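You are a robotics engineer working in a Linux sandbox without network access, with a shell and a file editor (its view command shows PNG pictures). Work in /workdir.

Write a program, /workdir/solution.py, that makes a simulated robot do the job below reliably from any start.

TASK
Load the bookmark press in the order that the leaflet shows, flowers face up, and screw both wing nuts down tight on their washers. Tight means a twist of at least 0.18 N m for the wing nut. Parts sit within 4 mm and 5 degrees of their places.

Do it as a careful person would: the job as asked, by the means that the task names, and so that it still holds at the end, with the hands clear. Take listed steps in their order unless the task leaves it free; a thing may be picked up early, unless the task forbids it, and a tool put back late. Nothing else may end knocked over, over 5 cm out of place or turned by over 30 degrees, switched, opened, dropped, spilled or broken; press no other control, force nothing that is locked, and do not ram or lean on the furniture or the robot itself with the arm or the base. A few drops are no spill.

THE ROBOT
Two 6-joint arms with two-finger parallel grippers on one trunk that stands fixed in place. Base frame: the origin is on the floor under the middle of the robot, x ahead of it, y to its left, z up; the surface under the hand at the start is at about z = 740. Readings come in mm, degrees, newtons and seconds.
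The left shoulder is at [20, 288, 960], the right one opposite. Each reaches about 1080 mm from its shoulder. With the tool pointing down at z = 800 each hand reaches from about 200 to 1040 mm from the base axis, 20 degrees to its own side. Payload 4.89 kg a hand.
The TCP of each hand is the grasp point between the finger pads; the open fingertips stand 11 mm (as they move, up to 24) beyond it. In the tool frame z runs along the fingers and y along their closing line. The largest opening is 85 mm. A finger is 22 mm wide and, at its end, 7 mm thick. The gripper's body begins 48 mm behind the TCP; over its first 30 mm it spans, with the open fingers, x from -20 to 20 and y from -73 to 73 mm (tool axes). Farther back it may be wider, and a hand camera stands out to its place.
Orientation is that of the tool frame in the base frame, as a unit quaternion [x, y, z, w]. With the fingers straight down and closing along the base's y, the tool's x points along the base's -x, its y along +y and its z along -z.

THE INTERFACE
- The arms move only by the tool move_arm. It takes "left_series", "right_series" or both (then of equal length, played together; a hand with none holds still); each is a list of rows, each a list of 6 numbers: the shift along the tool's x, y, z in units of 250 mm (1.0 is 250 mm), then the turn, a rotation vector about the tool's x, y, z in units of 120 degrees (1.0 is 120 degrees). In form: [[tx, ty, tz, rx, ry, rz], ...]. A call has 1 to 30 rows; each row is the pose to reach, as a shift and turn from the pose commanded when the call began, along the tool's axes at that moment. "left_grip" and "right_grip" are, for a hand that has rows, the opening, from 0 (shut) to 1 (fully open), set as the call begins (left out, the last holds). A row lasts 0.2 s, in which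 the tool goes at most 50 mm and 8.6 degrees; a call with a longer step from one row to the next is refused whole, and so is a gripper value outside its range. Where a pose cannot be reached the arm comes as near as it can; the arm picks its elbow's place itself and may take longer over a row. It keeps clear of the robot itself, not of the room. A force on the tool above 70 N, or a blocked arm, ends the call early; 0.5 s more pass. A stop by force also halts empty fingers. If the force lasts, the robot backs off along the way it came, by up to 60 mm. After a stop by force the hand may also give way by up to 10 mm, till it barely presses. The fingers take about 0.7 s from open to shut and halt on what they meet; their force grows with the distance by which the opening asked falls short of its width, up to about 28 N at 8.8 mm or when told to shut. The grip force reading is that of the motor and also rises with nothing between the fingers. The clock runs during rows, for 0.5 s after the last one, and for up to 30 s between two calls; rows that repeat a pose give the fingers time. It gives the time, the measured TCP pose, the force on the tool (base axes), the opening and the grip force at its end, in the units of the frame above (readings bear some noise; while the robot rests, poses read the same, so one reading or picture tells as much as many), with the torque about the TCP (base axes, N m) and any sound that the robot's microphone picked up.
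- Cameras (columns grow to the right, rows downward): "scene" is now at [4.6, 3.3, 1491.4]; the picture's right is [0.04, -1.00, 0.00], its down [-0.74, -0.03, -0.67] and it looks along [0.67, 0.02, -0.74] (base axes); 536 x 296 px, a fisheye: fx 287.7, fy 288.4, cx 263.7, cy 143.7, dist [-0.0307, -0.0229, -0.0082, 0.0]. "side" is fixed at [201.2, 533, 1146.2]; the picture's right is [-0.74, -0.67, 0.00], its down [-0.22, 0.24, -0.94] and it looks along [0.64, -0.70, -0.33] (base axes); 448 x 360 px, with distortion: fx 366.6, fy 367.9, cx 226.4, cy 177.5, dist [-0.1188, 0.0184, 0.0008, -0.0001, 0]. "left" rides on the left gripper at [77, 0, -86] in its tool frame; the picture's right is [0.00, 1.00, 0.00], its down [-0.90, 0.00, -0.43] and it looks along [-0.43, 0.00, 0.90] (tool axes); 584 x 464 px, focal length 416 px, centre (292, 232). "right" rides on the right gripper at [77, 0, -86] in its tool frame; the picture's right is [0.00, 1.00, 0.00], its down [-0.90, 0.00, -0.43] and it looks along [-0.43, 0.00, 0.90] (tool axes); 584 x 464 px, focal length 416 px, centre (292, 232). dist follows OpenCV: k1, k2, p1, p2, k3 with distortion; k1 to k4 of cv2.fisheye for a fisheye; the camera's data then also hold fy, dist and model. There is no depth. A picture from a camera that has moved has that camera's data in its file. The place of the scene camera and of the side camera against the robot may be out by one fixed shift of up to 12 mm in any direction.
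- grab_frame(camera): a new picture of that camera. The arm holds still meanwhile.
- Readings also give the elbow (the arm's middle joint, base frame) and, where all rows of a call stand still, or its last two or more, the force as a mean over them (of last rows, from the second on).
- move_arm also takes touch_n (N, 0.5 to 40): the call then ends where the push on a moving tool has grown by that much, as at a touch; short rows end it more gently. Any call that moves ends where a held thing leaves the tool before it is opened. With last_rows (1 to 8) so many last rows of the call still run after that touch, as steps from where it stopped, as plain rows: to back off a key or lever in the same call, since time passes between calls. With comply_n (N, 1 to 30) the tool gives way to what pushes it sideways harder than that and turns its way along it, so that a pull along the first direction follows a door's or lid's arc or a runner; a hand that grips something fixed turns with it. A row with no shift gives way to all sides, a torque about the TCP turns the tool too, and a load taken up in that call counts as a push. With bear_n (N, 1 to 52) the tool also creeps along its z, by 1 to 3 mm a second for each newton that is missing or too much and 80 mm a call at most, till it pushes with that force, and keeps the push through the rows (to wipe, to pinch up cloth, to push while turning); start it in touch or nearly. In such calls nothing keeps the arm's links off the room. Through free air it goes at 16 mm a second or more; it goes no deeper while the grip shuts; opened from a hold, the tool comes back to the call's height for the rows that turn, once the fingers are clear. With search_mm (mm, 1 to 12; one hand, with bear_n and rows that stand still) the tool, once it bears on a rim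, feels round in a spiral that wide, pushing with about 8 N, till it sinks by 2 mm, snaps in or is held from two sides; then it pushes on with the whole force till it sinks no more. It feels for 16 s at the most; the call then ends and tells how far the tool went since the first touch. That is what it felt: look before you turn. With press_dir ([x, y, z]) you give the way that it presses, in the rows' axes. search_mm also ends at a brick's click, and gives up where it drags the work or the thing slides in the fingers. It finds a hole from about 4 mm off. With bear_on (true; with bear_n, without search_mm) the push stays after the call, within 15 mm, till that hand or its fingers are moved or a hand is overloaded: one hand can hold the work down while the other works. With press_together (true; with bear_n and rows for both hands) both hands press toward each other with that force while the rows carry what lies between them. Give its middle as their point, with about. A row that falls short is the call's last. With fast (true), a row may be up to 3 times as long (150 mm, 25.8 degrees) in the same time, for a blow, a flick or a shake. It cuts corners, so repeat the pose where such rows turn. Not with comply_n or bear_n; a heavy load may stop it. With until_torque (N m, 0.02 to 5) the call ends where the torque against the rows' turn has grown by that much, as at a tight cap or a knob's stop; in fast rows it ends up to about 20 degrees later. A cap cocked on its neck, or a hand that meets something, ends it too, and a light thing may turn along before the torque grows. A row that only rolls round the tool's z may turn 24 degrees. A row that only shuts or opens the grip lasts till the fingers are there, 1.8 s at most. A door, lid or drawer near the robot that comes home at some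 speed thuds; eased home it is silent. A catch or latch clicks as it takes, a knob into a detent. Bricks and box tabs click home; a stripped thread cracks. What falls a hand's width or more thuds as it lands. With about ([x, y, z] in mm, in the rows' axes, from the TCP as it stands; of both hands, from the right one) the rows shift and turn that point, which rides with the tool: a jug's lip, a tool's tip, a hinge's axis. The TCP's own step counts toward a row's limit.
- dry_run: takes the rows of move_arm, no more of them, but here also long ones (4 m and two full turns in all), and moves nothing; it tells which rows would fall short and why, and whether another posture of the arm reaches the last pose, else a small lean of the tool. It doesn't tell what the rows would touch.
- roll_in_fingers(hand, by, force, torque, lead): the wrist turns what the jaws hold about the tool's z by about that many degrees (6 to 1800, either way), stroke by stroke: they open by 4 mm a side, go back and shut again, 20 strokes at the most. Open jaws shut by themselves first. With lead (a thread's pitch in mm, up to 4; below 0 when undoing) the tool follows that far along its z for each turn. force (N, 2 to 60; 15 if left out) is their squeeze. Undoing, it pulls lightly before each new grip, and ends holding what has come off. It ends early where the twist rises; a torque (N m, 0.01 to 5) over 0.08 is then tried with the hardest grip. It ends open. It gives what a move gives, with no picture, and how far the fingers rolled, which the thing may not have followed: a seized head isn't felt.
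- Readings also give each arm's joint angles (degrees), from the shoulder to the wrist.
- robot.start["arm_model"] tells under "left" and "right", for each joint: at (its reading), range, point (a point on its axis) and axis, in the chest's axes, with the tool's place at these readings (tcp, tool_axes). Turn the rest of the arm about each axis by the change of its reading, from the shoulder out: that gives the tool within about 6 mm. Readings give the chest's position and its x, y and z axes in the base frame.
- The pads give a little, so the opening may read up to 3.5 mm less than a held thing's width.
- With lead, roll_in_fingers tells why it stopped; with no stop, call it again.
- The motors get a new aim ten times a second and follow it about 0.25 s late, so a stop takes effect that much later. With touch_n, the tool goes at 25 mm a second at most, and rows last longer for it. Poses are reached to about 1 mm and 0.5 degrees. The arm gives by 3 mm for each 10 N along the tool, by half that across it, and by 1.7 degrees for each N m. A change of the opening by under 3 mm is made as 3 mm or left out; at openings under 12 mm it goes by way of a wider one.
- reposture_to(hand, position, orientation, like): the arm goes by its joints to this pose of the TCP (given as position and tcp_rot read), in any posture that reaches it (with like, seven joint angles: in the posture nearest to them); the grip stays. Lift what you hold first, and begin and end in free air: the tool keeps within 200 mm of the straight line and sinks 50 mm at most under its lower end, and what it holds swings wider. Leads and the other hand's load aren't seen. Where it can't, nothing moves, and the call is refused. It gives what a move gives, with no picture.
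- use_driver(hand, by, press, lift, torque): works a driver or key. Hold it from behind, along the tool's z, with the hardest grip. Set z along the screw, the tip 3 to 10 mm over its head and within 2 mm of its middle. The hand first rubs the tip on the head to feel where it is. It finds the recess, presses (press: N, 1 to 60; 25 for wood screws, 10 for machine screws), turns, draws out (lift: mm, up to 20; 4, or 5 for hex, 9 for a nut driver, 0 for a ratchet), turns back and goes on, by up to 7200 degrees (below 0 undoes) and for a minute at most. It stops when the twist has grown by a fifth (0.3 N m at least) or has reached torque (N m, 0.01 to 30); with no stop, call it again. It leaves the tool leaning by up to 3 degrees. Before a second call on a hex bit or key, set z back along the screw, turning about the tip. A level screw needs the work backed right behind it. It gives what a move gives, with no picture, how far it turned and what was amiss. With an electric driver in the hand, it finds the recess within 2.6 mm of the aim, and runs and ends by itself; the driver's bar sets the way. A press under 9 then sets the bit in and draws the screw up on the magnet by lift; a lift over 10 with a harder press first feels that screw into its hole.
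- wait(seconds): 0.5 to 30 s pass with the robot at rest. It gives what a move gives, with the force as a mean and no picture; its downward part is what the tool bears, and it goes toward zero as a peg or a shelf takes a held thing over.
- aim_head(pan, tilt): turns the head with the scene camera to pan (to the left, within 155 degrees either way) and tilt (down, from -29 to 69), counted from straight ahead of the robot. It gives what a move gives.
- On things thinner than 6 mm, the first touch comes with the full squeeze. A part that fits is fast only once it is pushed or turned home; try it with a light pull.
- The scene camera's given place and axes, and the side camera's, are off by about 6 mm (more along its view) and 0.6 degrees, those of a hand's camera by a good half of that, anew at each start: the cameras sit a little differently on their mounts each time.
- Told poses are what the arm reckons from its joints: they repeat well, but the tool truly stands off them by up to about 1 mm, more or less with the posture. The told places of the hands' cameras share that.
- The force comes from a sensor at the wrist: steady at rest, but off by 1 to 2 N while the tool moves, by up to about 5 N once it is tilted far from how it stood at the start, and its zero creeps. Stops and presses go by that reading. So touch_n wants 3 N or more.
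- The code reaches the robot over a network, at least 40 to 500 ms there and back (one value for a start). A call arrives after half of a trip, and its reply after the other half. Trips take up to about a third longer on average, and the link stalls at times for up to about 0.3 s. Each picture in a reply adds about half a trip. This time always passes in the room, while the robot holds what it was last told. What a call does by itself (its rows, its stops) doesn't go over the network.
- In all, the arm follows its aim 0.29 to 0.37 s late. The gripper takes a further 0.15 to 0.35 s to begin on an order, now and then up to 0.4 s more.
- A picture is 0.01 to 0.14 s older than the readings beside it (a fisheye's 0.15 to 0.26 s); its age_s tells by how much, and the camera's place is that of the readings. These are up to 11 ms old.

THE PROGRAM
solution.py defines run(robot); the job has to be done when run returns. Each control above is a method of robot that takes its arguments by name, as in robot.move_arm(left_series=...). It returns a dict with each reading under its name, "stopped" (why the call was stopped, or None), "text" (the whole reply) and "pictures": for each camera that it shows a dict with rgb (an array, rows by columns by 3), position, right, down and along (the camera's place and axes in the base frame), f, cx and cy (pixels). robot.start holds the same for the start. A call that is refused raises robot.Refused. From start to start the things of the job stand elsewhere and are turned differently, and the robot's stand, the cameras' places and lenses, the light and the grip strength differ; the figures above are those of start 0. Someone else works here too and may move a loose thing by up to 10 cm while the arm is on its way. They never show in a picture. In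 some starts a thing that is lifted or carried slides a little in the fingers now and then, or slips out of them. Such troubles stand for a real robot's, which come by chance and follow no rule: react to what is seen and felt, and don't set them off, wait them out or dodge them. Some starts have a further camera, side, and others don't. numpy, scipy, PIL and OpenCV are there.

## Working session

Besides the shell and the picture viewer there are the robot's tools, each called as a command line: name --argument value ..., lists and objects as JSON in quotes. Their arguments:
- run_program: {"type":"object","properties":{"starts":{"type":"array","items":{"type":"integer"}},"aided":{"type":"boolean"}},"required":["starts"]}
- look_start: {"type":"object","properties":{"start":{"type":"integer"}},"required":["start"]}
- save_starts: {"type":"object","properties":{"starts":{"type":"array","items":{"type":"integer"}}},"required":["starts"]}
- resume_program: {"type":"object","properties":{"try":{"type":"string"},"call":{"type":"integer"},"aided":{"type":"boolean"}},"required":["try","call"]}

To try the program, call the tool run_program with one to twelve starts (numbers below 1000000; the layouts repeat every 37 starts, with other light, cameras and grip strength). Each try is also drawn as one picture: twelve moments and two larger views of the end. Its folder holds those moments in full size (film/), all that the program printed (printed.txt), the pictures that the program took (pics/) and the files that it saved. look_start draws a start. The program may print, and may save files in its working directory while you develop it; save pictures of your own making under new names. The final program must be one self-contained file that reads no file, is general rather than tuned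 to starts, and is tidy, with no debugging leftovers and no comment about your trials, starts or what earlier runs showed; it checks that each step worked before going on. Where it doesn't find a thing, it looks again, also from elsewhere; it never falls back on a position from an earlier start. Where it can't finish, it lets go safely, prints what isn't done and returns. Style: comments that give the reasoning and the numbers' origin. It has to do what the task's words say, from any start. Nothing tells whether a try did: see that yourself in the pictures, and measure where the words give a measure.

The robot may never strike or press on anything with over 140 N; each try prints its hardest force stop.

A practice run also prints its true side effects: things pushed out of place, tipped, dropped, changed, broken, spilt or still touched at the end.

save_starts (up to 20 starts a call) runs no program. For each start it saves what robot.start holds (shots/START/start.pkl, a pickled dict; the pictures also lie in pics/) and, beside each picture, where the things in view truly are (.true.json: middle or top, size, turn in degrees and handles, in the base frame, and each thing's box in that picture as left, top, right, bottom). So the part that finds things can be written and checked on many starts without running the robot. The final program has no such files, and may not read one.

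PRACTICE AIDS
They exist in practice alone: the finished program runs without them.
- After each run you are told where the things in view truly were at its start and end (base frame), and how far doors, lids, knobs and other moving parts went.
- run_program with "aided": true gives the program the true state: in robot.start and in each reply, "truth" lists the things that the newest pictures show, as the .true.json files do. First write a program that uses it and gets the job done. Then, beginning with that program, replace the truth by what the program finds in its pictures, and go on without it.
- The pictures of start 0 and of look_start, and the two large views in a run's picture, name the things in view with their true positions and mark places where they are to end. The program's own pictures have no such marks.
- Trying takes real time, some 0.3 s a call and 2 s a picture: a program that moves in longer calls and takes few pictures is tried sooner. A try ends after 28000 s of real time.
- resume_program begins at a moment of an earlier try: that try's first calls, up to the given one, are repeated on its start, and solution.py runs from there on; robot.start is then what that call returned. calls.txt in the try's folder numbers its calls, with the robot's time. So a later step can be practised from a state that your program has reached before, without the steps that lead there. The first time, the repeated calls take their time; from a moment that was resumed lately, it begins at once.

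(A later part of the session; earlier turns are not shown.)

View /workdir/tmp/m.png

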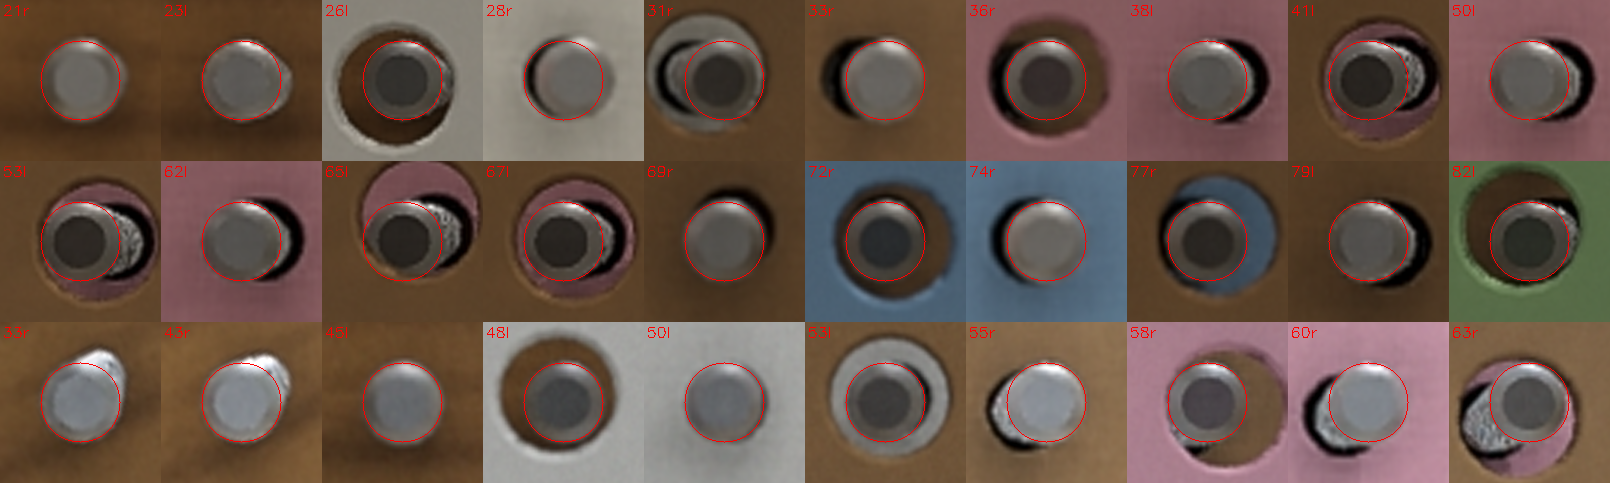

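```bash
cd /workdir; ls; wc -l src/*.py; cat src/a_core.py
```

```text
dev
pics
runs
shots
solution.py
src
start0
tmp
  285 src/a_core.py
  486 src/b_vision.py
   42 src/c_calibrate.py
   46 src/c_leaflet.py
  110 src/d_bench.py
  144 src/e_plan.py
  457 src/f_job.py
   18 src/g_run.py
 1588 total
"""Load a bookmark press as its leaflet shows and screw the wing nuts tight.

Lengths are in mm and angles in degrees, in the base frame unless said otherwise.
"""
import functools
import itertools

import cv2
import numpy as np
from scipy import ndimage
from scipy.optimize import least_squares
from scipy.spatial.transform import Rotation

# ---------------------------------------------------------------------------------------------
# The kit. Heights count from the table top.
# ---------------------------------------------------------------------------------------------
TABLE = 740.0                    # as the task gives it; a fingertip's touch refines it per hand
LENGTH, WIDTH = 176.0, 54.0      # base, blotters, cards and top board share one outline
STUD_SPAN = 73.0                 # studs and holes lie this far to either side of the middle
STUD_TOP = 81.0
HOLE_RADIUS = 4.2
REST_TOP, REST_BAR_TOP = 9.0, 7.0    # battens that carry the sheets, and their cross bars
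BLOTTERS = ("white", "pink", "blue", "green")
SHEETS = BLOTTERS + ("card",)
SMALL = ("washer", "nut")
SIZE = {**{kind: (LENGTH, WIDTH, 3.9) for kind in SHEETS},
        "board": (LENGTH, WIDTH, 14.0), "base": (LENGTH, WIDTH, 16.0),
        "washer": (22.0, 22.0, 6.0), "nut": (37.0, 16.0, 18.0), "stud": (6.0, 6.0, STUD_TOP),
        "rest": (108.0, 85.0, REST_TOP)}    # the stretch of a rest that belongs to one sheet
GRIP_WIDTH = {**{kind: WIDTH for kind in SIZE}, "washer": 22.0, "nut": 15.5}    # a nut by its hub

# ---------------------------------------------------------------------------------------------
# The robot. Link lengths are those of arm_model, the camera's mount that of the task's text.
# ---------------------------------------------------------------------------------------------
UPPER_ARM, FOREARM, SIDE_OFFSET, WRIST_LINK, TOOL_LENGTH = 425.0, 392.0, 134.0, 100.0, 242.0
OPEN, FINGER_WIDTH = 85.0, 22.0
DOWN = np.diag([-1.0, 1.0, -1.0])    # tool axes with the fingers down and the camera nearest
CAMERA_AT = np.array([76.8, 0.0, -86.3])
CAMERA_AXES = Rotation.from_euler("ZYX", [90, 0, -25.46], degrees=True).as_matrix()
TRAVEL_Z = TABLE + STUD_TOP + 50     # fingertips (24 below the TCP) clear the studs by 26


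def debug(*what):
    print(*what)


class Trouble(Exception):
    """A step went wrong in a way that a fresh look and another go may mend."""


def unit(angle):
    """Level unit vector at this heading."""
    return np.array([np.cos(np.radians(angle)), np.sin(np.radians(angle))])


def heading(vector):
    return np.degrees(np.arctan2(vector[1], vector[0]))


def half_turn(angle):
    """The angle brought into -90..90: every part of the kit looks the same after half a turn."""
    return (angle + 90.0) % 180.0 - 90.0


def tip_length(opening):
    """How far the fingertips stand beyond the TCP; measured by touching the table."""
    return float(np.interp(opening, [0, 10, 22, 40, 54, 66, 85],
                           [23.8, 24.2, 24.1, 22.4, 20.0, 17.4, 10.6]))


@functools.cache
def skin(opening):
    """Points on the gripper and its camera, in tool axes. The task's text gives the fingers' and
    the body's measures; the links between them and the camera's case are estimates."""
    half, tip = opening / 2, tip_length(opening)
    # Cross sections from the tips back: z, half the width in x, inner and outer y.
    sections = np.array([[tip, 11, half, half + 7], [tip - 33, 11, half, half + 8],
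                         [tip - 49, 14, half, half + 31], [-48, 20, 0, half + 31],
                         [-70, 20, 0, max(62, half + 31)], [-90, 38, 0, 66], [-150, 45, 0, 45]])
    points = [(x, y, z) for x in np.linspace(50, 100, 11) for y in np.linspace(-22, 22, 9)
              for z in (-74, -95)]
    for z in np.arange(tip, -150, -5.0):
        wide, inner, outer = (np.interp(-z, -sections[:, 0], sections[:, k]) for k in (1, 2, 3))
        points += [(x, side * y, z) for x in np.linspace(-wide, wide, 7)
                   for y in np.linspace(inner, outer, 8) for side in (1, -1)]
    return np.array(points)


# A pose is [x, y, z, yaw, lean_x, lean_y]: the tool is turned by yaw about the vertical, and then
# leant so that the fingers point toward (lean_x, lean_y) by that many degrees. Blending such
# poses never winds the last joint the wrong way round.
def make_pose(xy, z, yaw=0.0, lean=(0.0, 0.0)):
    return np.array([xy[0], xy[1], z, yaw, lean[0], lean[1]], float)


def raised(pose, height):
    return pose + [0, 0, height, 0, 0, 0]


def axes_of(pose):
    lean = Rotation.from_rotvec([pose[5], -pose[4], 0.0], degrees=True)
    return (lean * Rotation.from_euler("z", pose[3], degrees=True)).as_matrix() @ DOWN


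def pose_of(position, axes):
    z = axes[:, 2]
    lean = z[:2] / max(np.hypot(z[0], z[1]), 1e-9) * np.degrees(np.arccos(min(1.0, -z[2])))
    upright = Rotation.from_rotvec([-lean[1], lean[0], 0.0], degrees=True).as_matrix() @ axes
    return np.array([*position, heading(-upright[:, 0]), *lean])


class Hand:
    """One arm: what it reads, what it was last told, and how it is moved."""

    def __init__(self, robot, side):
        self.robot, self.side = robot, side
        chest = np.array(robot.start["chest position"], float)
        self.root = chest + robot.start["arm_model"][side]["point"][0]
        self.table = TABLE               # the table's height in this arm's own reckoning
        self.mount_error = np.zeros(6)   # of the camera, in its own axes (mm, degrees)
        self.table_colour = None
        self.calibrated = False
        self.held, self.hold = None, None    # the part in the fingers, and its pose in tool axes
        self.parked = False
        self.read(robot.start)
        self.aim = self.pose.copy()
        # How far from its root the upright tool reaches at any working height.
        self.span = self.drawn_in(make_pose(self.root[:2] + [950, 0], TRAVEL_Z))[0] - self.root[0]

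    def read(self, reply):
        self.position = np.array(reply[self.side + "_position"], float)
        self.axes = Rotation.from_quat(reply[self.side + "_tcp_rot"]).as_matrix()
        self.pose = pose_of(self.position, self.axes)
        self.gap = reply[self.side + "_finger_gap"]
        self.force = np.array(reply.get(self.side + "_mean force", reply[self.side + "_ft_force"]))
        self.torque = np.array(reply[self.side + "_torque"], float)

    # -- reach ----------------------------------------------------------------------------------
    def spare_reach(self, pose):
        """How much farther the arm could stretch at this pose; below 0 it is out of reach."""
        tool = axes_of(pose)[:, 2]
        wrist = pose[:3] - TOOL_LENGTH * tool - self.root
        inward = -np.sign(self.root[1])
        plane = heading(wrist) - inward * np.degrees(np.arcsin(SIDE_OFFSET / np.hypot(*wrist[:2])))
        ahead, across = np.append(unit(plane), 0.0), np.append(unit(plane + 90), 0.0)
        link = np.cross(tool, across)
        wrist = wrist - WRIST_LINK * link / np.linalg.norm(link)
        # With the elbow bent by less than 15 degrees the arm follows its aim poorly.
        longest = (UPPER_ARM + FOREARM) * np.cos(np.radians(15 / 2))
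        return longest - np.hypot(wrist @ ahead, wrist[2])

    def reaches(self, pose):
        return self.spare_reach(raised(pose, 25)) >= 0

    def distance(self, xy):
        return np.linalg.norm(np.asarray(xy)[..., :2] - self.root[:2], axis=-1)

    def outward(self, xy):
        """Level direction from this arm's root to a place."""
        return unit(heading(np.asarray(xy[:2]) - self.root[:2]))

    def drawn_in(self, pose):
        """The pose, drawn toward the arm's root as far as it takes to reach it."""
        pose = pose.copy()
        while (spare := self.spare_reach(pose)) < -0.5:
            pose[:2] += spare * self.outward(pose)
        return pose

    # -- motion ---------------------------------------------------------------------------------
    def _call(self, poses, opening=None, **stops):
        """One move_arm call through these poses. Returns why it was stopped, or None."""
        axes, rows = axes_of(self.aim), []
        for pose in poses:
            turn = Rotation.from_matrix(axes.T @ axes_of(pose)).as_rotvec(degrees=True)
            if turn[2] * (pose[3] - self.aim[3]) > 120 ** 2:    # past half a turn: keep its sense
                turn *= 1 - 360 / np.linalg.norm(turn)
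            rows.append([*(axes.T @ (pose[:3] - self.aim[:3]) / 250), *(turn / 120)])
        call = {self.side + "_series": np.array(rows).tolist(), **stops}
        if opening is not None:
            call[self.side + "_grip"] = float(np.clip(opening / OPEN, 0, 1))
        reply = self.robot.move_arm(**call)
        self.read(reply)
        self.parked = False
        # The joints stick and slip by about 0.6 mm, so the pose that was ordered is the better
        # guess of the next call's origin, unless the call was cut short or fell short.
        miss = self.pose - poses[-1]
        if reply["stopped"] or np.abs(miss[:3]).max() > 4 or np.abs(miss[3:]).max() > 1.5:
            self.aim = self.pose.copy()
        else:
            self.aim = poses[-1] + 0.25 * miss
        return reply["stopped"]

    def move(self, *waypoints, step=40.0, turn=8.0, rest=1, opening=None, **stops):
        """Go straight from waypoint to waypoint, by at most step mm and turn degrees a row."""
        poses, last = [], self.aim
        for pose in waypoints:
            way = pose - last
            count = max(np.linalg.norm(way[:3]) / step,
                        (abs(way[3]) + np.linalg.norm(way[4:])) / turn, 1)
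            poses += [self.drawn_in(last + way * share)
                      for share in np.linspace(0, 1, int(np.ceil(count)) + 1)[1:]]
            poses.append(poses[-1])    # or the arm cuts the corner
            last = pose
        poses += [poses[-1]] * rest
        for first in range(0, len(poses), 30):
            if stopped := self._call(poses[first:first + 30], opening, **stops):
                return stopped
        return None

    def go(self, *waypoints, **how):
        """A move through free air: a stop on the way is trouble."""
        if stopped := self.move(*waypoints, **how):
            raise Trouble(stopped)

    def travel(self, pose, height=TRAVEL_Z, **how):
        """Go up to the height if need be, across, and down to the pose."""
        start, end = self.aim.copy(), pose.copy()
        start[2], end[2] = max(start[2], height), max(end[2], height)
        self.go(*([start] if start[2] > self.aim[2] + 1 else []), end,
                *([pose] if end[2] > pose[2] + 1 else []), **how)

    def settle(self, pose, within=0.3):
        """Go to a pose nearby, and make up for what the sticking joints leave undone."""
        order = pose.copy()
        for _ in range(5):
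            self.go(order, step=10, rest=2)
            miss = pose - self.pose
            # A turn of 0.2 degrees moves a sheet's holes by a quarter of a millimetre.
            if np.linalg.norm(miss[:2]) < within and abs(miss[3]) < 0.7 * within:
                break
            order += 0.7 * miss

    def feel(self, pose, step=2.0, force=3.5):
        """Creep to a pose. Returns whether something was touched on the way."""
        return self.move(pose, step=step, touch_n=force) is not None

    def grip(self, opening, at=None):
        """Open or shut the fingers and wait for them: 0.7 s of travel after 0.75 s of delay."""
        self._call([self.aim if at is None else at] * 6, opening)
        return self.gap

    def roll(self, angle, step, **stops):
        """Turn about the tool's own axis, clockwise from above. Returns whether it was stopped."""
        shares = np.linspace(0, 1, int(np.ceil(abs(angle) / step)) + 1)[1:]
        poses = [self.aim - [0, 0, 0, angle * share, 0, 0] for share in shares]
        return self._call(poses + poses[-1:], **stops) is not None

    def park(self):
        """Out of the other arm's way, above everything on the table."""
        if not self.parked:
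            xy = self.root[:2] + [480, -np.sign(self.root[1]) * 60] + [0, -130]
            self.travel(make_pose(xy, TABLE + 280), rest=0)
            self.parked = True

    # -- what it holds --------------------------------------------------------------------------
    def take(self, thing):
        """Note that this part is in the fingers, just where it is now."""
        self.held = thing.kind
        self.hold = self.axes.T @ (thing.place[:3] - self.position), self.axes.T @ turn_of(thing.place)

    def load(self):
        """The held part where it should be now."""
        angles = Rotation.from_matrix(self.axes @ self.hold[1]).as_euler("xyz", degrees=True)
        return Thing(self.held, [*(self.position + self.axes @ self.hold[0]), *angles])

    def pose_for(self, xy, z, yaw):
        """The pose that has the held part level, its underside's middle at this place."""
        axes = turn_of([0, 0, 0, 0, 0, yaw]) @ self.hold[1].T
        return pose_of(np.array([*xy, z]) - axes @ self.hold[0], axes)

    # -- the camera -----------------------------------------------------------------------------
    def look(self):
        return View(self, self.robot.grab_frame(camera=self.side)["pictures"][self.side])

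    def viewpoint(self, target, distance, yaw=0.0, row=165):
        """A pose that shows the target this far off, in a row above the fingers (rows 297 on).
        The tool leans outward only as far as the reach demands."""
        ray = CAMERA_AXES @ [0, (row - 232) / 416, 1]
        in_tool = CAMERA_AT + distance * ray / np.linalg.norm(ray)
        for lean in range(0, 41, 4):
            pose = make_pose((0, 0), 0, yaw, lean * self.outward(target))
            pose[:3] = target - axes_of(pose) @ in_tool
            if self.spare_reach(pose) >= 0:
                break
        return self.drawn_in(pose)
```

```bash
cd /workdir; cat src/b_vision.py
```

```text
# ---------------------------------------------------------------------------------------------
# Seeing
# ---------------------------------------------------------------------------------------------
# Colours as (log G, log R/G, log B/G) less the same of the table top. Taken so, they hold under
# any lamp and camera: the two ratios to about 0.03, the brightness to about 0.2.
COLOURS = {"table": (0, 0, 0), "shade": (-0.55, 0, 0), "rest": (-1.05, 0.33, -0.22),
           "white": (0.57, -0.07, 0.11), "pink": (0.14, 0.24, 0.22), "blue": (0.24, -0.36, 0.35),
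           "green": (0.33, -0.28, -0.17), "card": (-0.21, 0.21, -0.25),
           "board": (0.14, 0.14, -0.22), "base": (-0.44, 0.28, -0.37),
           "washer": (-0.3, 0.23, -0.86), "nut": (-0.1, -0.08, 0.19), "dark": (-1.5, -0.08, 0.15)}
ALIKE = {"card": ("card", "board", "base"), "board": ("board", "card"), "base": ("base", "card"),
         "white": ("white", "nut")}    # what light and shade may turn a colour into
COLOUR_SPREAD = np.array([0.2, 0.05, 0.06], np.float32)
WORK_AREA = np.array([[570.0, -680.0], [1130.0, 420.0]])    # the table as far as the hands reach
HUB_TOP, HUB_RADIUS, BORE_RADIUS = 9.0, 6.5, 3.2            # the wing nut's flat top
STUD_END_RADIUS = 2.1


class Thing:
    """A part where it was seen: place is [x, y, z, roll, pitch, yaw] of its underside's middle."""

    def __init__(self, kind, place, quality=1.0):
        self.kind, self.place, self.quality = kind, np.array(place, float), quality

    xy = property(lambda self: self.place[:2])
    z = property(lambda self: self.place[2])
    yaw = property(lambda self: self.place[5])
    top = property(lambda self: self.place[2] + SIZE[self.kind][2])

    def world(self, local):
        """Points that are given in the part's own frame."""
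        return np.asarray(local, float) @ turn_of(self.place).T + self.place[:3]

    def corners(self, margin=0.0):
        length, width, height = SIZE[self.kind]
        half = np.array([length, width, 0]) / 2 + margin
        return self.world(box_corners(-half, half + [0, 0, height]))

    def distance(self, points):
        """Level distance of points from the part's outline; below 0 inside."""
        way = np.asarray(points)[..., :2] - self.xy
        if self.kind in ("washer", "stud"):
            return np.linalg.norm(way, axis=-1) - SIZE[self.kind][0] / 2
        beyond = np.abs(way @ np.column_stack([unit(self.yaw), unit(self.yaw + 90)]))
        beyond = beyond - np.array(SIZE[self.kind][:2]) / 2
        return np.linalg.norm(np.maximum(beyond, 0), axis=-1) + np.minimum(beyond.max(-1), 0)

    def clearance(self, points):
        """How near these points come to the part, or to the space under it."""
        return np.hypot(np.maximum(self.distance(points), 0),
                        np.maximum(points[:, 2] - self.top, 0)).min()


def turn_of(place):
    return Rotation.from_euler("xyz", place[3:], degrees=True).as_matrix()


def grid(low, high, pitch):
    """Level grid of points, indexed [x, y]."""
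    return np.stack(np.meshgrid(np.arange(low[0], high[0], pitch),
                                np.arange(low[1], high[1], pitch), indexing="ij"), -1)


def at_height(xy, z):
    xy = np.asarray(xy, float)
    return np.concatenate([xy, np.full(xy.shape[:-1] + (1,), z)], -1)


def box_corners(low, high):
    return np.array(list(itertools.product(*zip(low, high))), float)


def read_at(image, pixels, mode=cv2.INTER_LINEAR):
    """The image's values at an array of pixels of any shape; 0 outside the picture."""
    pixels = np.clip(pixels, -9, 9999).astype(np.float32)
    rows = pixels if pixels.ndim == 3 else pixels.reshape(-1, 1, 2)
    return cv2.remap(image, rows, None, mode).reshape(pixels.shape[:-1] + image.shape[2:])


def tones_of(rgb):
    logs = np.log(cv2.GaussianBlur(rgb.astype(np.float32), (0, 0), 0.8) + 4)
    return np.dstack([logs[..., 1], logs[..., 0] - logs[..., 1], logs[..., 2] - logs[..., 1]])


class View:
    """A hand camera's picture, with the camera's place corrected by the hand's calibration."""

    def __init__(self, hand, picture):
        self.hand, self.rgb = hand, np.ascontiguousarray(picture["rgb"][..., :3])
        self.focal = picture["f"]
        self.centre = np.array([picture["cx"], picture["cy"]]) - 0.5
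        self.table, self.tcp = hand.table, hand.position.copy()
        # The camera's axes come with one more digit than the tool's quaternion.
        told = np.column_stack([picture["right"], picture["down"], picture["along"]])
        self.tool_axes = Rotation.from_matrix(told).as_matrix() @ CAMERA_AXES.T
        self.mount(hand.mount_error)
        self.clear = np.ones(self.rgb.shape[:2], np.uint8)    # pixels that the fingers don't hide
        half, tip = hand.gap / 2, tip_length(hand.gap)
        pad = box_corners((-12, half - 1, tip - 40), (12, half + 8.5, tip + 1))
        link = box_corners((-16, half + 1, tip - 62), (16, half + 22, tip - 30))
        knuckle = box_corners((-20, half + 5, tip - 75), (20, half + 45, tip - 55))
        for side in (1, -1):
            self.hide(self.tcp + np.vstack([pad, link, knuckle]) * [1, side, 1] @ self.tool_axes.T)
        self._classify()

    def mount(self, error):
        nominal = self.tool_axes @ CAMERA_AXES
        self.position = self.tcp + self.tool_axes @ CAMERA_AT + nominal @ error[:3]
        self.axes = nominal @ Rotation.from_rotvec(error[3:], degrees=True).as_matrix()

    def anew(self):
        """The same view, with what has been learnt since about the camera and the table."""
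        self.table = self.hand.table
        self.mount(self.hand.mount_error)
        return self

    def project(self, points):
        local = (np.asarray(points) - self.position) @ self.axes
        return local[..., :2] / np.maximum(local[..., 2:], 1.0) * self.focal + self.centre

    def on_plane(self, pixels, z):
        """Where the rays of these pixels meet the level plane at height z."""
        flat = (np.asarray(pixels, float) - self.centre) / self.focal
        rays = np.concatenate([flat, np.ones_like(flat[..., :1])], -1) @ self.axes.T
        return self.position + rays * (z - self.position[2]) / np.minimum(rays[..., 2:], -0.05)

    def hide(self, points):
        """Count the pixels behind the hull of these points as unseen."""
        pixels = np.clip(self.project(points), -5000, 5000).astype(np.int32)
        cv2.fillConvexPoly(self.clear, cv2.convexHull(pixels), 0)

    def sees(self, points):
        return read_at(self.clear, self.project(points), cv2.INTER_NEAREST) > 0

    def _classify(self):
        """Take the colours against the table's, and name each pixel after the nearest."""
        tones = tones_of(self.rgb)
        spots = at_height(grid(*WORK_AREA, 4), self.table)
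        samples = read_at(tones, self.project(spots))[self.sees(spots)]
        colour = self.hand.table_colour
        if colour is None:
            # The first view is of the table's middle, where the commonest hue is its own.
            count, *edges = np.histogram2d(samples[:, 1], samples[:, 2], 100, [[-1, 1]] * 2)
            best = np.unravel_index(ndimage.gaussian_filter(count, 1).argmax(), count.shape)
            colour = np.array([0, edges[0][best[0]] + 0.01, edges[1][best[1]] + 0.01])
        for _ in range(2):
            alike = samples[np.abs(samples[:, 1:] - colour[1:]).max(1) < 0.04]
            if len(alike) > 100:
                colour = np.array([np.percentile(alike[:, 0], 60), *np.median(alike[:, 1:], 0)])
        if self.hand.table_colour is None:
            self.hand.table_colour = colour
        # The exposure changes by up to a quarter between pictures; more than that is shade.
        colour[0] = np.clip(colour[0], *(self.hand.table_colour[0] + np.array([-0.25, 0.25])))
        self.tones = tones - colour.astype(np.float32)
        scaled = self.tones / COLOUR_SPREAD
        centres = np.array(list(COLOURS.values()), np.float32) / COLOUR_SPREAD
        self.labels = ((centres ** 2).sum(1) - 2 * scaled @ centres.T).argmin(-1).astype(np.uint8)
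        # Edges are sought in hue above all, as shade has none of its own.
        linear = cv2.GaussianBlur(self.rgb.astype(np.float32), (0, 0), 0.7)
        linear /= np.exp(colour[0] + np.array([colour[1], 0, colour[2]])).astype(np.float32)
        self.contrast = np.dstack([linear.mean(2) * 0.7, (linear[..., 0] - linear[..., 1]) * 2,
                                   (linear[..., 2] - linear[..., 1]) * 2])

    def shows(self, points, *names):
        """Whether each point is in sight and has one of these colours."""
        labels = read_at(self.labels, self.project(points), cv2.INTER_NEAREST)
        return np.isin(labels, [list(COLOURS).index(name) for name in names]) & self.sees(points)

    def tone(self, points):
        return read_at(self.tones, self.project(points))

    def ground(self, z, pitch):
        """A grid at height z over the part of the work area that is in the picture."""
        rows, columns = self.clear.shape
        corners = self.on_plane(box_corners((0, 0), (columns, rows)), z)[:, :2]
        low = np.clip(corners.min(0), WORK_AREA[0], WORK_AREA[1] - 10)
        return at_height(grid(low, np.clip(corners.max(0), low + 10, WORK_AREA[1]), pitch), z)


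# An outline gives, for an eye in the part's own frame, a list of edges: (points, tangents).
def line_edge(start, end, count):
    start, end = np.array(start, float), np.array(end, float)
    return np.linspace(start, end, count), np.tile(end - start, (count, 1))


def ring_edge(middle, radius, count, angles=(0, 360)):
    angles = np.radians(np.linspace(*angles, count, endpoint=False))
    spokes = np.column_stack([np.cos(angles), np.sin(angles), np.zeros(count)])
    return np.array(middle) + radius * spokes, np.cross([0, 0, 1], spokes)


def slab_outline(kind, holes=False):
    """Two long and two short sides, then the holes. A side that faces the eye ends at its lower
    edge. The wooden parts have their edges rounded off."""
    thickness, bevel = SIZE[kind][2], {"base": 0.35, "board": 0.25}.get(kind, 0.1)

    def outline(eye):
        x, y = LENGTH / 2 - bevel, WIDTH / 2 - bevel
        edges = []
        for sign in (1, -1):
            z = bevel if sign * eye[1] > y else thickness - bevel
            edges.append(line_edge((4 - x, sign * y, z), (x - 4, sign * y, z), 44))
        for sign in (1, -1):
            z = bevel if sign * eye[0] > x else thickness - bevel
            edges.append(line_edge((sign * x, 4 - y, z), (sign * x, y - 4, z), 20))
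        for sign in (1, -1) if holes else ():
            edges.append(ring_edge((sign * STUD_SPAN, 0, thickness), HOLE_RADIUS, 20))
        return edges
    return outline


def washer_outline(_eye):
    """The rim of the top face, which is rounded off by 0.3 mm; the side is too dark to tell."""
    return [ring_edge((0, 0, SIZE["washer"][2]), SIZE["washer"][0] / 2 - 0.3, 48)]


def nut_outline(_eye):
    """The hub's top with its bore, and the flanks of the flat tops of the two wings."""
    height = SIZE["nut"][2]
    wings = [line_edge((11.5 * end, 1.4 * side, height), (16 * end, 1.4 * side, height), 5)
             for end in (1, -1) for side in (1, -1)]
    return [ring_edge((0, 0, HUB_TOP), BORE_RADIUS, 24), ring_edge((0, 0, HUB_TOP), HUB_RADIUS, 24),
            tuple(np.vstack(part) for part in zip(*wings))]


def stud_outline(eye):
    """A stud from above: the outer and the inner edge of the chamfer at its end. On the eye's side
    the outer edge runs into the shank."""
    away = heading(eye) + 180
    return [ring_edge((0, 0, STUD_TOP - 1), SIZE["stud"][0] / 2, 28, (away - 115, away + 115)),
            ring_edge((0, 0, STUD_TOP), STUD_END_RADIUS, 20)]


def flanks_outline(lowest):
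    """A stud from aside: its two flanks from this height up, and its flat end."""
    def outline(eye):
        feet = [SIZE["stud"][0] / 2 * unit(heading(eye) + side) for side in (90, -90)]
        return [*(line_edge((*foot, lowest), (*foot, STUD_TOP - 2), 16) for foot in feet),
                ring_edge((0, 0, STUD_TOP), STUD_END_RADIUS, 20)]
    return outline


def fit_outline(view, outline, place, free, reaches):
    """Shift and turn an outline (the numbers of place that are listed in free) onto the edges in
    the picture, sought within fewer and fewer pixels. Returns the place, and for each of the
    outline's edges the share that is in sight and the share of that which was found."""
    place, free = np.array(place, float), list(free)

    def pixels_of(points, values):
        place[free] = values
        return view.project(points @ turn_of(place).T + place[:3])

    for reach in reaches:
        edges = outline(turn_of(place).T @ (view.position - place[:3]))
        points, tangents = (np.vstack(part) for part in zip(*edges))
        start = place[free]
        pixels = pixels_of(points, start)
        normals = (pixels_of(points + 0.01 * tangents, start) - pixels) @ [[0, 1], [-1, 0]]
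        normals /= np.linalg.norm(normals, axis=1, keepdims=True) + 1e-9
        steps = np.arange(-reach - 1, reach + 1.1, 0.5)
        lines = pixels[:, None] + normals[:, None] * steps[:, None]
        seen = read_at(view.clear, lines, cv2.INTER_NEAREST).all(1)
        profile = read_at(view.contrast, lines, cv2.INTER_CUBIC)
        slope = np.linalg.norm(profile[:, 2:] - profile[:, :-2], axis=2)
        best, each = slope[:, 1:-1].argmax(1) + 1, np.arange(len(points))
        before, peak, after = (slope[each, best + k] for k in (-1, 0, 1))
        # The grain of a picture makes slopes of up to 0.03.
        found = seen & (peak >= np.maximum(before, after)) & (peak > 0.035)
        shift = steps[best + 1] + 0.25 * (before - after) / (before - 2 * peak + after - 1e-9)

        def misses(values):
            return ((pixels_of(points, values) - pixels) * normals).sum(1) - shift

        if found.sum() < 3 * len(free):
            found[:] = False
            break
        # The weak pull toward the start settles whatever the visible edges leave open.
        place[free] = least_squares(
            lambda values: np.append(misses(values)[found], 0.03 * (values - start)), start,
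            loss="cauchy", f_scale=max(0.4, reach / 5), max_nfev=15).x
        found &= np.abs(misses(place[free])) < 1.0
    cuts = np.cumsum([len(edge[0]) for edge in edges])[:-1]
    seen = np.array([part.mean() for part in np.split(seen, cuts)])
    found = np.array([part.mean() for part in np.split(found, cuts)])
    return place, seen, found / np.maximum(seen, 1e-6)


def peaks(score, least, apart):
    """Indices of the local maxima of at least this score, best first."""
    spots = np.argwhere((score >= least) & (score == ndimage.maximum_filter(score, apart)))
    return sorted(map(tuple, spots), key=lambda spot: -score[spot])


def distinct(things, apart):
    """Of things that were seen at one place, the best."""
    kept = []
    for thing in sorted(things, key=lambda thing: -thing.quality):
        if all(np.linalg.norm(thing.xy - other.xy) > apart for other in kept):
            kept.append(thing)
    return kept


def face_of(view, slab):
    """The kind that a slab's top face looks like, and whether it bears flowers or carving."""
    local = grid((-84, -24), (85, 25), 3)
    points = slab.world(at_height(local, SIZE[slab.kind][2]))
    x, y = np.abs(local[..., 0]), np.abs(local[..., 1])
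    tones, seen = view.tone(points) / COLOUR_SPREAD, view.sees(points)
    margin, middle = seen & (y > 17), seen & (x < 50) & (y < 10)
    if min(margin.sum(), middle.sum()) < 40:
        return None, False
    tone = np.median(tones[margin], 0)
    share = (np.linalg.norm(tones[middle] - tone, axis=1) > 2.2).mean()
    adorned = share > 0.2
    # Card and board are much alike in colour, but only the board is carved.
    names = [name for name in COLOURS if name not in (("card", "base") if adorned else ("board",))]
    return min(names, key=lambda name: np.linalg.norm(tone - COLOURS[name] / COLOUR_SPREAD)), adorned


def holes_show(view, slab):
    """Whether a hole is in sight, and all those in sight are dark against the slab."""
    verdicts = []
    for x in (STUD_SPAN, -STUD_SPAN):
        inner, outer = (slab.world(ring_edge((x, 0, SIZE[slab.kind][2]), radius, 12)[0])
                        for radius in (1.5, 8))
        if view.sees(outer).all():
            darker = np.median(view.tone(outer)[:, 0]) - view.tone(inner)[:, 0].mean()
            verdicts.append(darker > 0.4 and view.shows(outer, *ALIKE.get(slab.kind, [slab.kind])).mean() > 0.8)
    return bool(verdicts) and all(verdicts)


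def studs_show(view, slab):
    """Whether bare metal stands out of this slab at both holes."""
    for x in (STUD_SPAN, -STUD_SPAN):
        height = min(view.table + STUD_TOP - slab.top, 20)
        shank = slab.world(line_edge((x, 0, 0), (x, 0, height), 9)[0] + [0, 0, SIZE[slab.kind][2]])
        if not view.sees(shank).all():
            return False
        if view.shows(shank, "nut", "white", "table", "shade", "washer").mean() < 0.5:
            return False
    return True


@functools.cache
def slab_kernel(angle, pitch):
    """Weights for a slab's colour: wanted just inside its outline, unwanted just outside. The
    two ends count as much as the two long sides."""
    local = grid((-102, -102), (103, 103), pitch) @ np.array([unit(angle), unit(angle + 90)]).T
    beyond = np.abs(local) - [LENGTH / 2, WIDTH / 2]
    kernel = 0
    for across, along in ((0, 1), (1, 0)):
        for low, high, weight in ((-9, -1, 0.5), (2, 9, -0.5)):
            band = (low < beyond[..., across]) & (beyond[..., across] < high) & (beyond[..., along] < 0)
            kernel = kernel + band * weight / band.sum()
    return kernel.astype(np.float32)


def find_slabs(view, kind, underside):
    """Slabs of a kind that lie level at about this height. Their size in the picture tells the
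    height itself."""
    thickness, pitch = SIZE[kind][2], 3.0
    ground = view.ground(underside + thickness, pitch)
    mask = view.shows(ground, kind).astype(np.float32)
    if mask.sum() * pitch ** 2 < 0.1 * LENGTH * WIDTH:
        return []
    mask = np.maximum(mask, 0.7 * view.shows(ground, *ALIKE.get(kind, ())), dtype=np.float32)
    angles = range(-90, 90, 4)
    scores = [cv2.filter2D(mask, -1, slab_kernel(angle, pitch), borderType=cv2.BORDER_CONSTANT)
              for angle in angles]
    things = []
    for spot in peaks(np.max(scores, 0), 0.35, 15)[:8]:
        angle = angles[np.argmax([score[spot] for score in scores])]
        per_mm = view.focal / np.linalg.norm(ground[spot] - view.position)
        place, seen, found = fit_outline(
            view, slab_outline(kind), [*ground[spot][:2], underside, 0, 0, angle],
            (0, 1, 2, 5), (6 * per_mm, 3 * per_mm, 3, 2))
        slab, in_sight = Thing(kind, place, (seen * found).mean() + 0.1 * per_mm), seen > 0.3
        if (in_sight[:2].all() and in_sight[2:].any() and found[in_sight].min() > 0.4
                and abs(slab.z - underside) < 25 and face_of(view, slab)[0] == kind):
            things.append(slab)
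    return distinct(things, 30)


def ring_score(image, pitch, rings):
    """Sum of the image's means over rings (inner radius, outer radius, weight) about each pixel."""
    radius = np.linalg.norm(grid((-16, -16), (16.1, 16.1), pitch), axis=-1)
    masks = [((radius >= inner) & (radius < outer), weight) for inner, outer, weight in rings]
    kernel = sum(mask * weight / mask.sum() for mask, weight in masks)
    return cv2.filter2D(image.astype(np.float32), -1, kernel.astype(np.float32))


def find_washers(view, underside):
    """Washers: a ring of brass around a darker bore."""
    ground = view.ground(underside + SIZE["washer"][2], 1.0)
    tone = view.tone(ground)
    # Glints bleach the brass in places, so its lack of blue counts by degrees.
    brass = np.clip((-tone[..., 2] - 0.35) / 0.3, 0, 1) * view.sees(ground)
    bore = ring_score(tone[..., 0], 1.0, [(0, 2.5, -1), (5.5, 9, 1)])
    things = []
    for spot in peaks(ring_score(brass, 1.0, [(4.5, 10, 1), (13, 16, -1)]), 0.35, 15)[:8]:
        per_mm = view.focal / np.linalg.norm(ground[spot] - view.position)
        place, seen, found = fit_outline(view, washer_outline, [*ground[spot][:2], underside, 0, 0, 0],
                                         (0, 1), (3 * per_mm, 3, 2))
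        middle = np.clip(np.rint(place[:2] - ground[0, 0, :2]), 0, np.array(bore.shape) - 1)
        if seen[0] > 0.5 and found[0] > 0.6 and bore[tuple(middle.astype(int))] > 0.25:
            things.append(Thing("washer", place, seen[0] * found[0] + 0.1 * per_mm))
    return distinct(things, 12)


def wing_heading(view, place):
    """The heading at which the two wing tops stand out most from what lies beside them."""
    angles = np.arange(-90, 90, 3)
    along = np.concatenate([np.arange(11.5, 16.5), -np.arange(11.5, 16.5)])[:, None]

    def shine(aside):
        spots = np.array([place[:2] + along * unit(a) + aside * unit(a + 90) for a in angles])
        tone = view.tone(at_height(spots, place[2] + SIZE["nut"][2]))
        return (tone[..., 0] + 2 * tone[..., 2]).mean(1)

    score = shine(0) - (shine(3.5) + shine(-3.5)) / 2
    return angles[score.argmax()], score.max()


def find_nuts(view, underside):
    """Wing nuts: a ring of bare metal, bluer than the table, around a dark bore."""
    ground = view.ground(underside + HUB_TOP, 1.0)
    tone = view.tone(ground)
    metal = view.shows(ground, "nut", "white")
    bright = ring_score(tone[..., 0], 1.0, [(0, 2.5, -1), (4, 6, 1)])
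    alone = ring_score(metal, 1.0, [(4, 6, 1), (10, 16, -1)])
    things = []
    for spot in peaks(np.minimum(bright, 0.5) * alone * (bright > 0.2), 0.09, 11)[:8]:
        per_mm = view.focal / np.linalg.norm(ground[spot] - view.position)
        place = np.array([*ground[spot][:2], underside, 0, 0, 0])
        place[5], wings = wing_heading(view, place)
        place, seen, found = fit_outline(view, nut_outline, place, (0, 1, 5),
                                         (max(1.5, 1.2 * per_mm), 1.5))
        if wings > 0.2 and seen.min() > 0.45 and found.min() > 0.4 and found.mean() > 0.6:
            things.append(Thing("nut", place, (seen * found).mean() + 0.1 * per_mm))
    return distinct(things, 12)


def find_loose(view, kind):
    """The parts of a kind that lie about, on the table or on the rests."""
    if kind in ("washer", "nut"):
        return (find_washers if kind == "washer" else find_nuts)(view, view.table)
    slabs = find_slabs(view, kind, view.table + (REST_TOP if kind in SHEETS else 0))
    return [slab for slab in slabs if holes_show(view, slab)]


def find_stud(view, stud, within):
    """Where the end of a stud is that the camera looks down on, sought this far from where it is
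    thought to be; None if it doesn't show."""
    shifts = at_height(grid((-within, -within), (within + 0.1, within + 0.1), 0.2), 0).reshape(-1, 1, 3)

    def values(image, radius, z):
        return read_at(image, view.project(stud.world(ring_edge((0, 0, z), radius, 32)[0]) + shifts))

    # The hole far below looks just as wide as the stud's end, but it is black and the chamfer isn't.
    lit = np.clip((values(view.tones, 2.6, STUD_TOP - 0.5)[..., 0] + 1.3) / 0.5, 0, 1)
    score = 0
    for radius, z in ((SIZE["stud"][0] / 2, STUD_TOP - 1), (STUD_END_RADIUS, STUD_TOP)):
        step = values(view.contrast, radius + 0.3, z) - values(view.contrast, radius - 0.3, z)
        # The root lets a faint edge all round count for more than a strong piece of one.
        score += (np.sqrt(np.linalg.norm(step, axis=-1)) * (2 * lit - 1)).mean(1)
    start = stud.place + np.append(shifts[score.argmax(), 0], [0, 0, 0])
    place, _, found = fit_outline(view, stud_outline, start, (0, 1), (1.5, 1.5))
    debug("stud", (start - stud.place)[:2], (place - stud.place)[:2], found, round(score.max(), 2))
    return place[:2] if found.max() > 0.55 else None


def refit(view, thing, free, within, holes=True):
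    """The part as the view shows it, sought this far from where it should be; None if its edges
    don't show there. Only the numbers of its place that are listed in free may change."""
    outline = {"washer": washer_outline, "nut": nut_outline}.get(thing.kind)
    per_mm = view.focal / np.linalg.norm(thing.place[:3] - view.position)
    for reach in (1.5, within):
        place, seen, found = fit_outline(view, outline or slab_outline(thing.kind, holes), thing.place,
                                         free, (reach * per_mm, reach * per_mm / 2.5 + 1, 3, 2))
        found = found[seen > 0.25]
        debug("refit", thing.kind, reach, place - thing.place, seen, found)
        if len(found) and found.mean() > 0.6 and found.min() > 0.3:
            return Thing(thing.kind, place)
    return None
```

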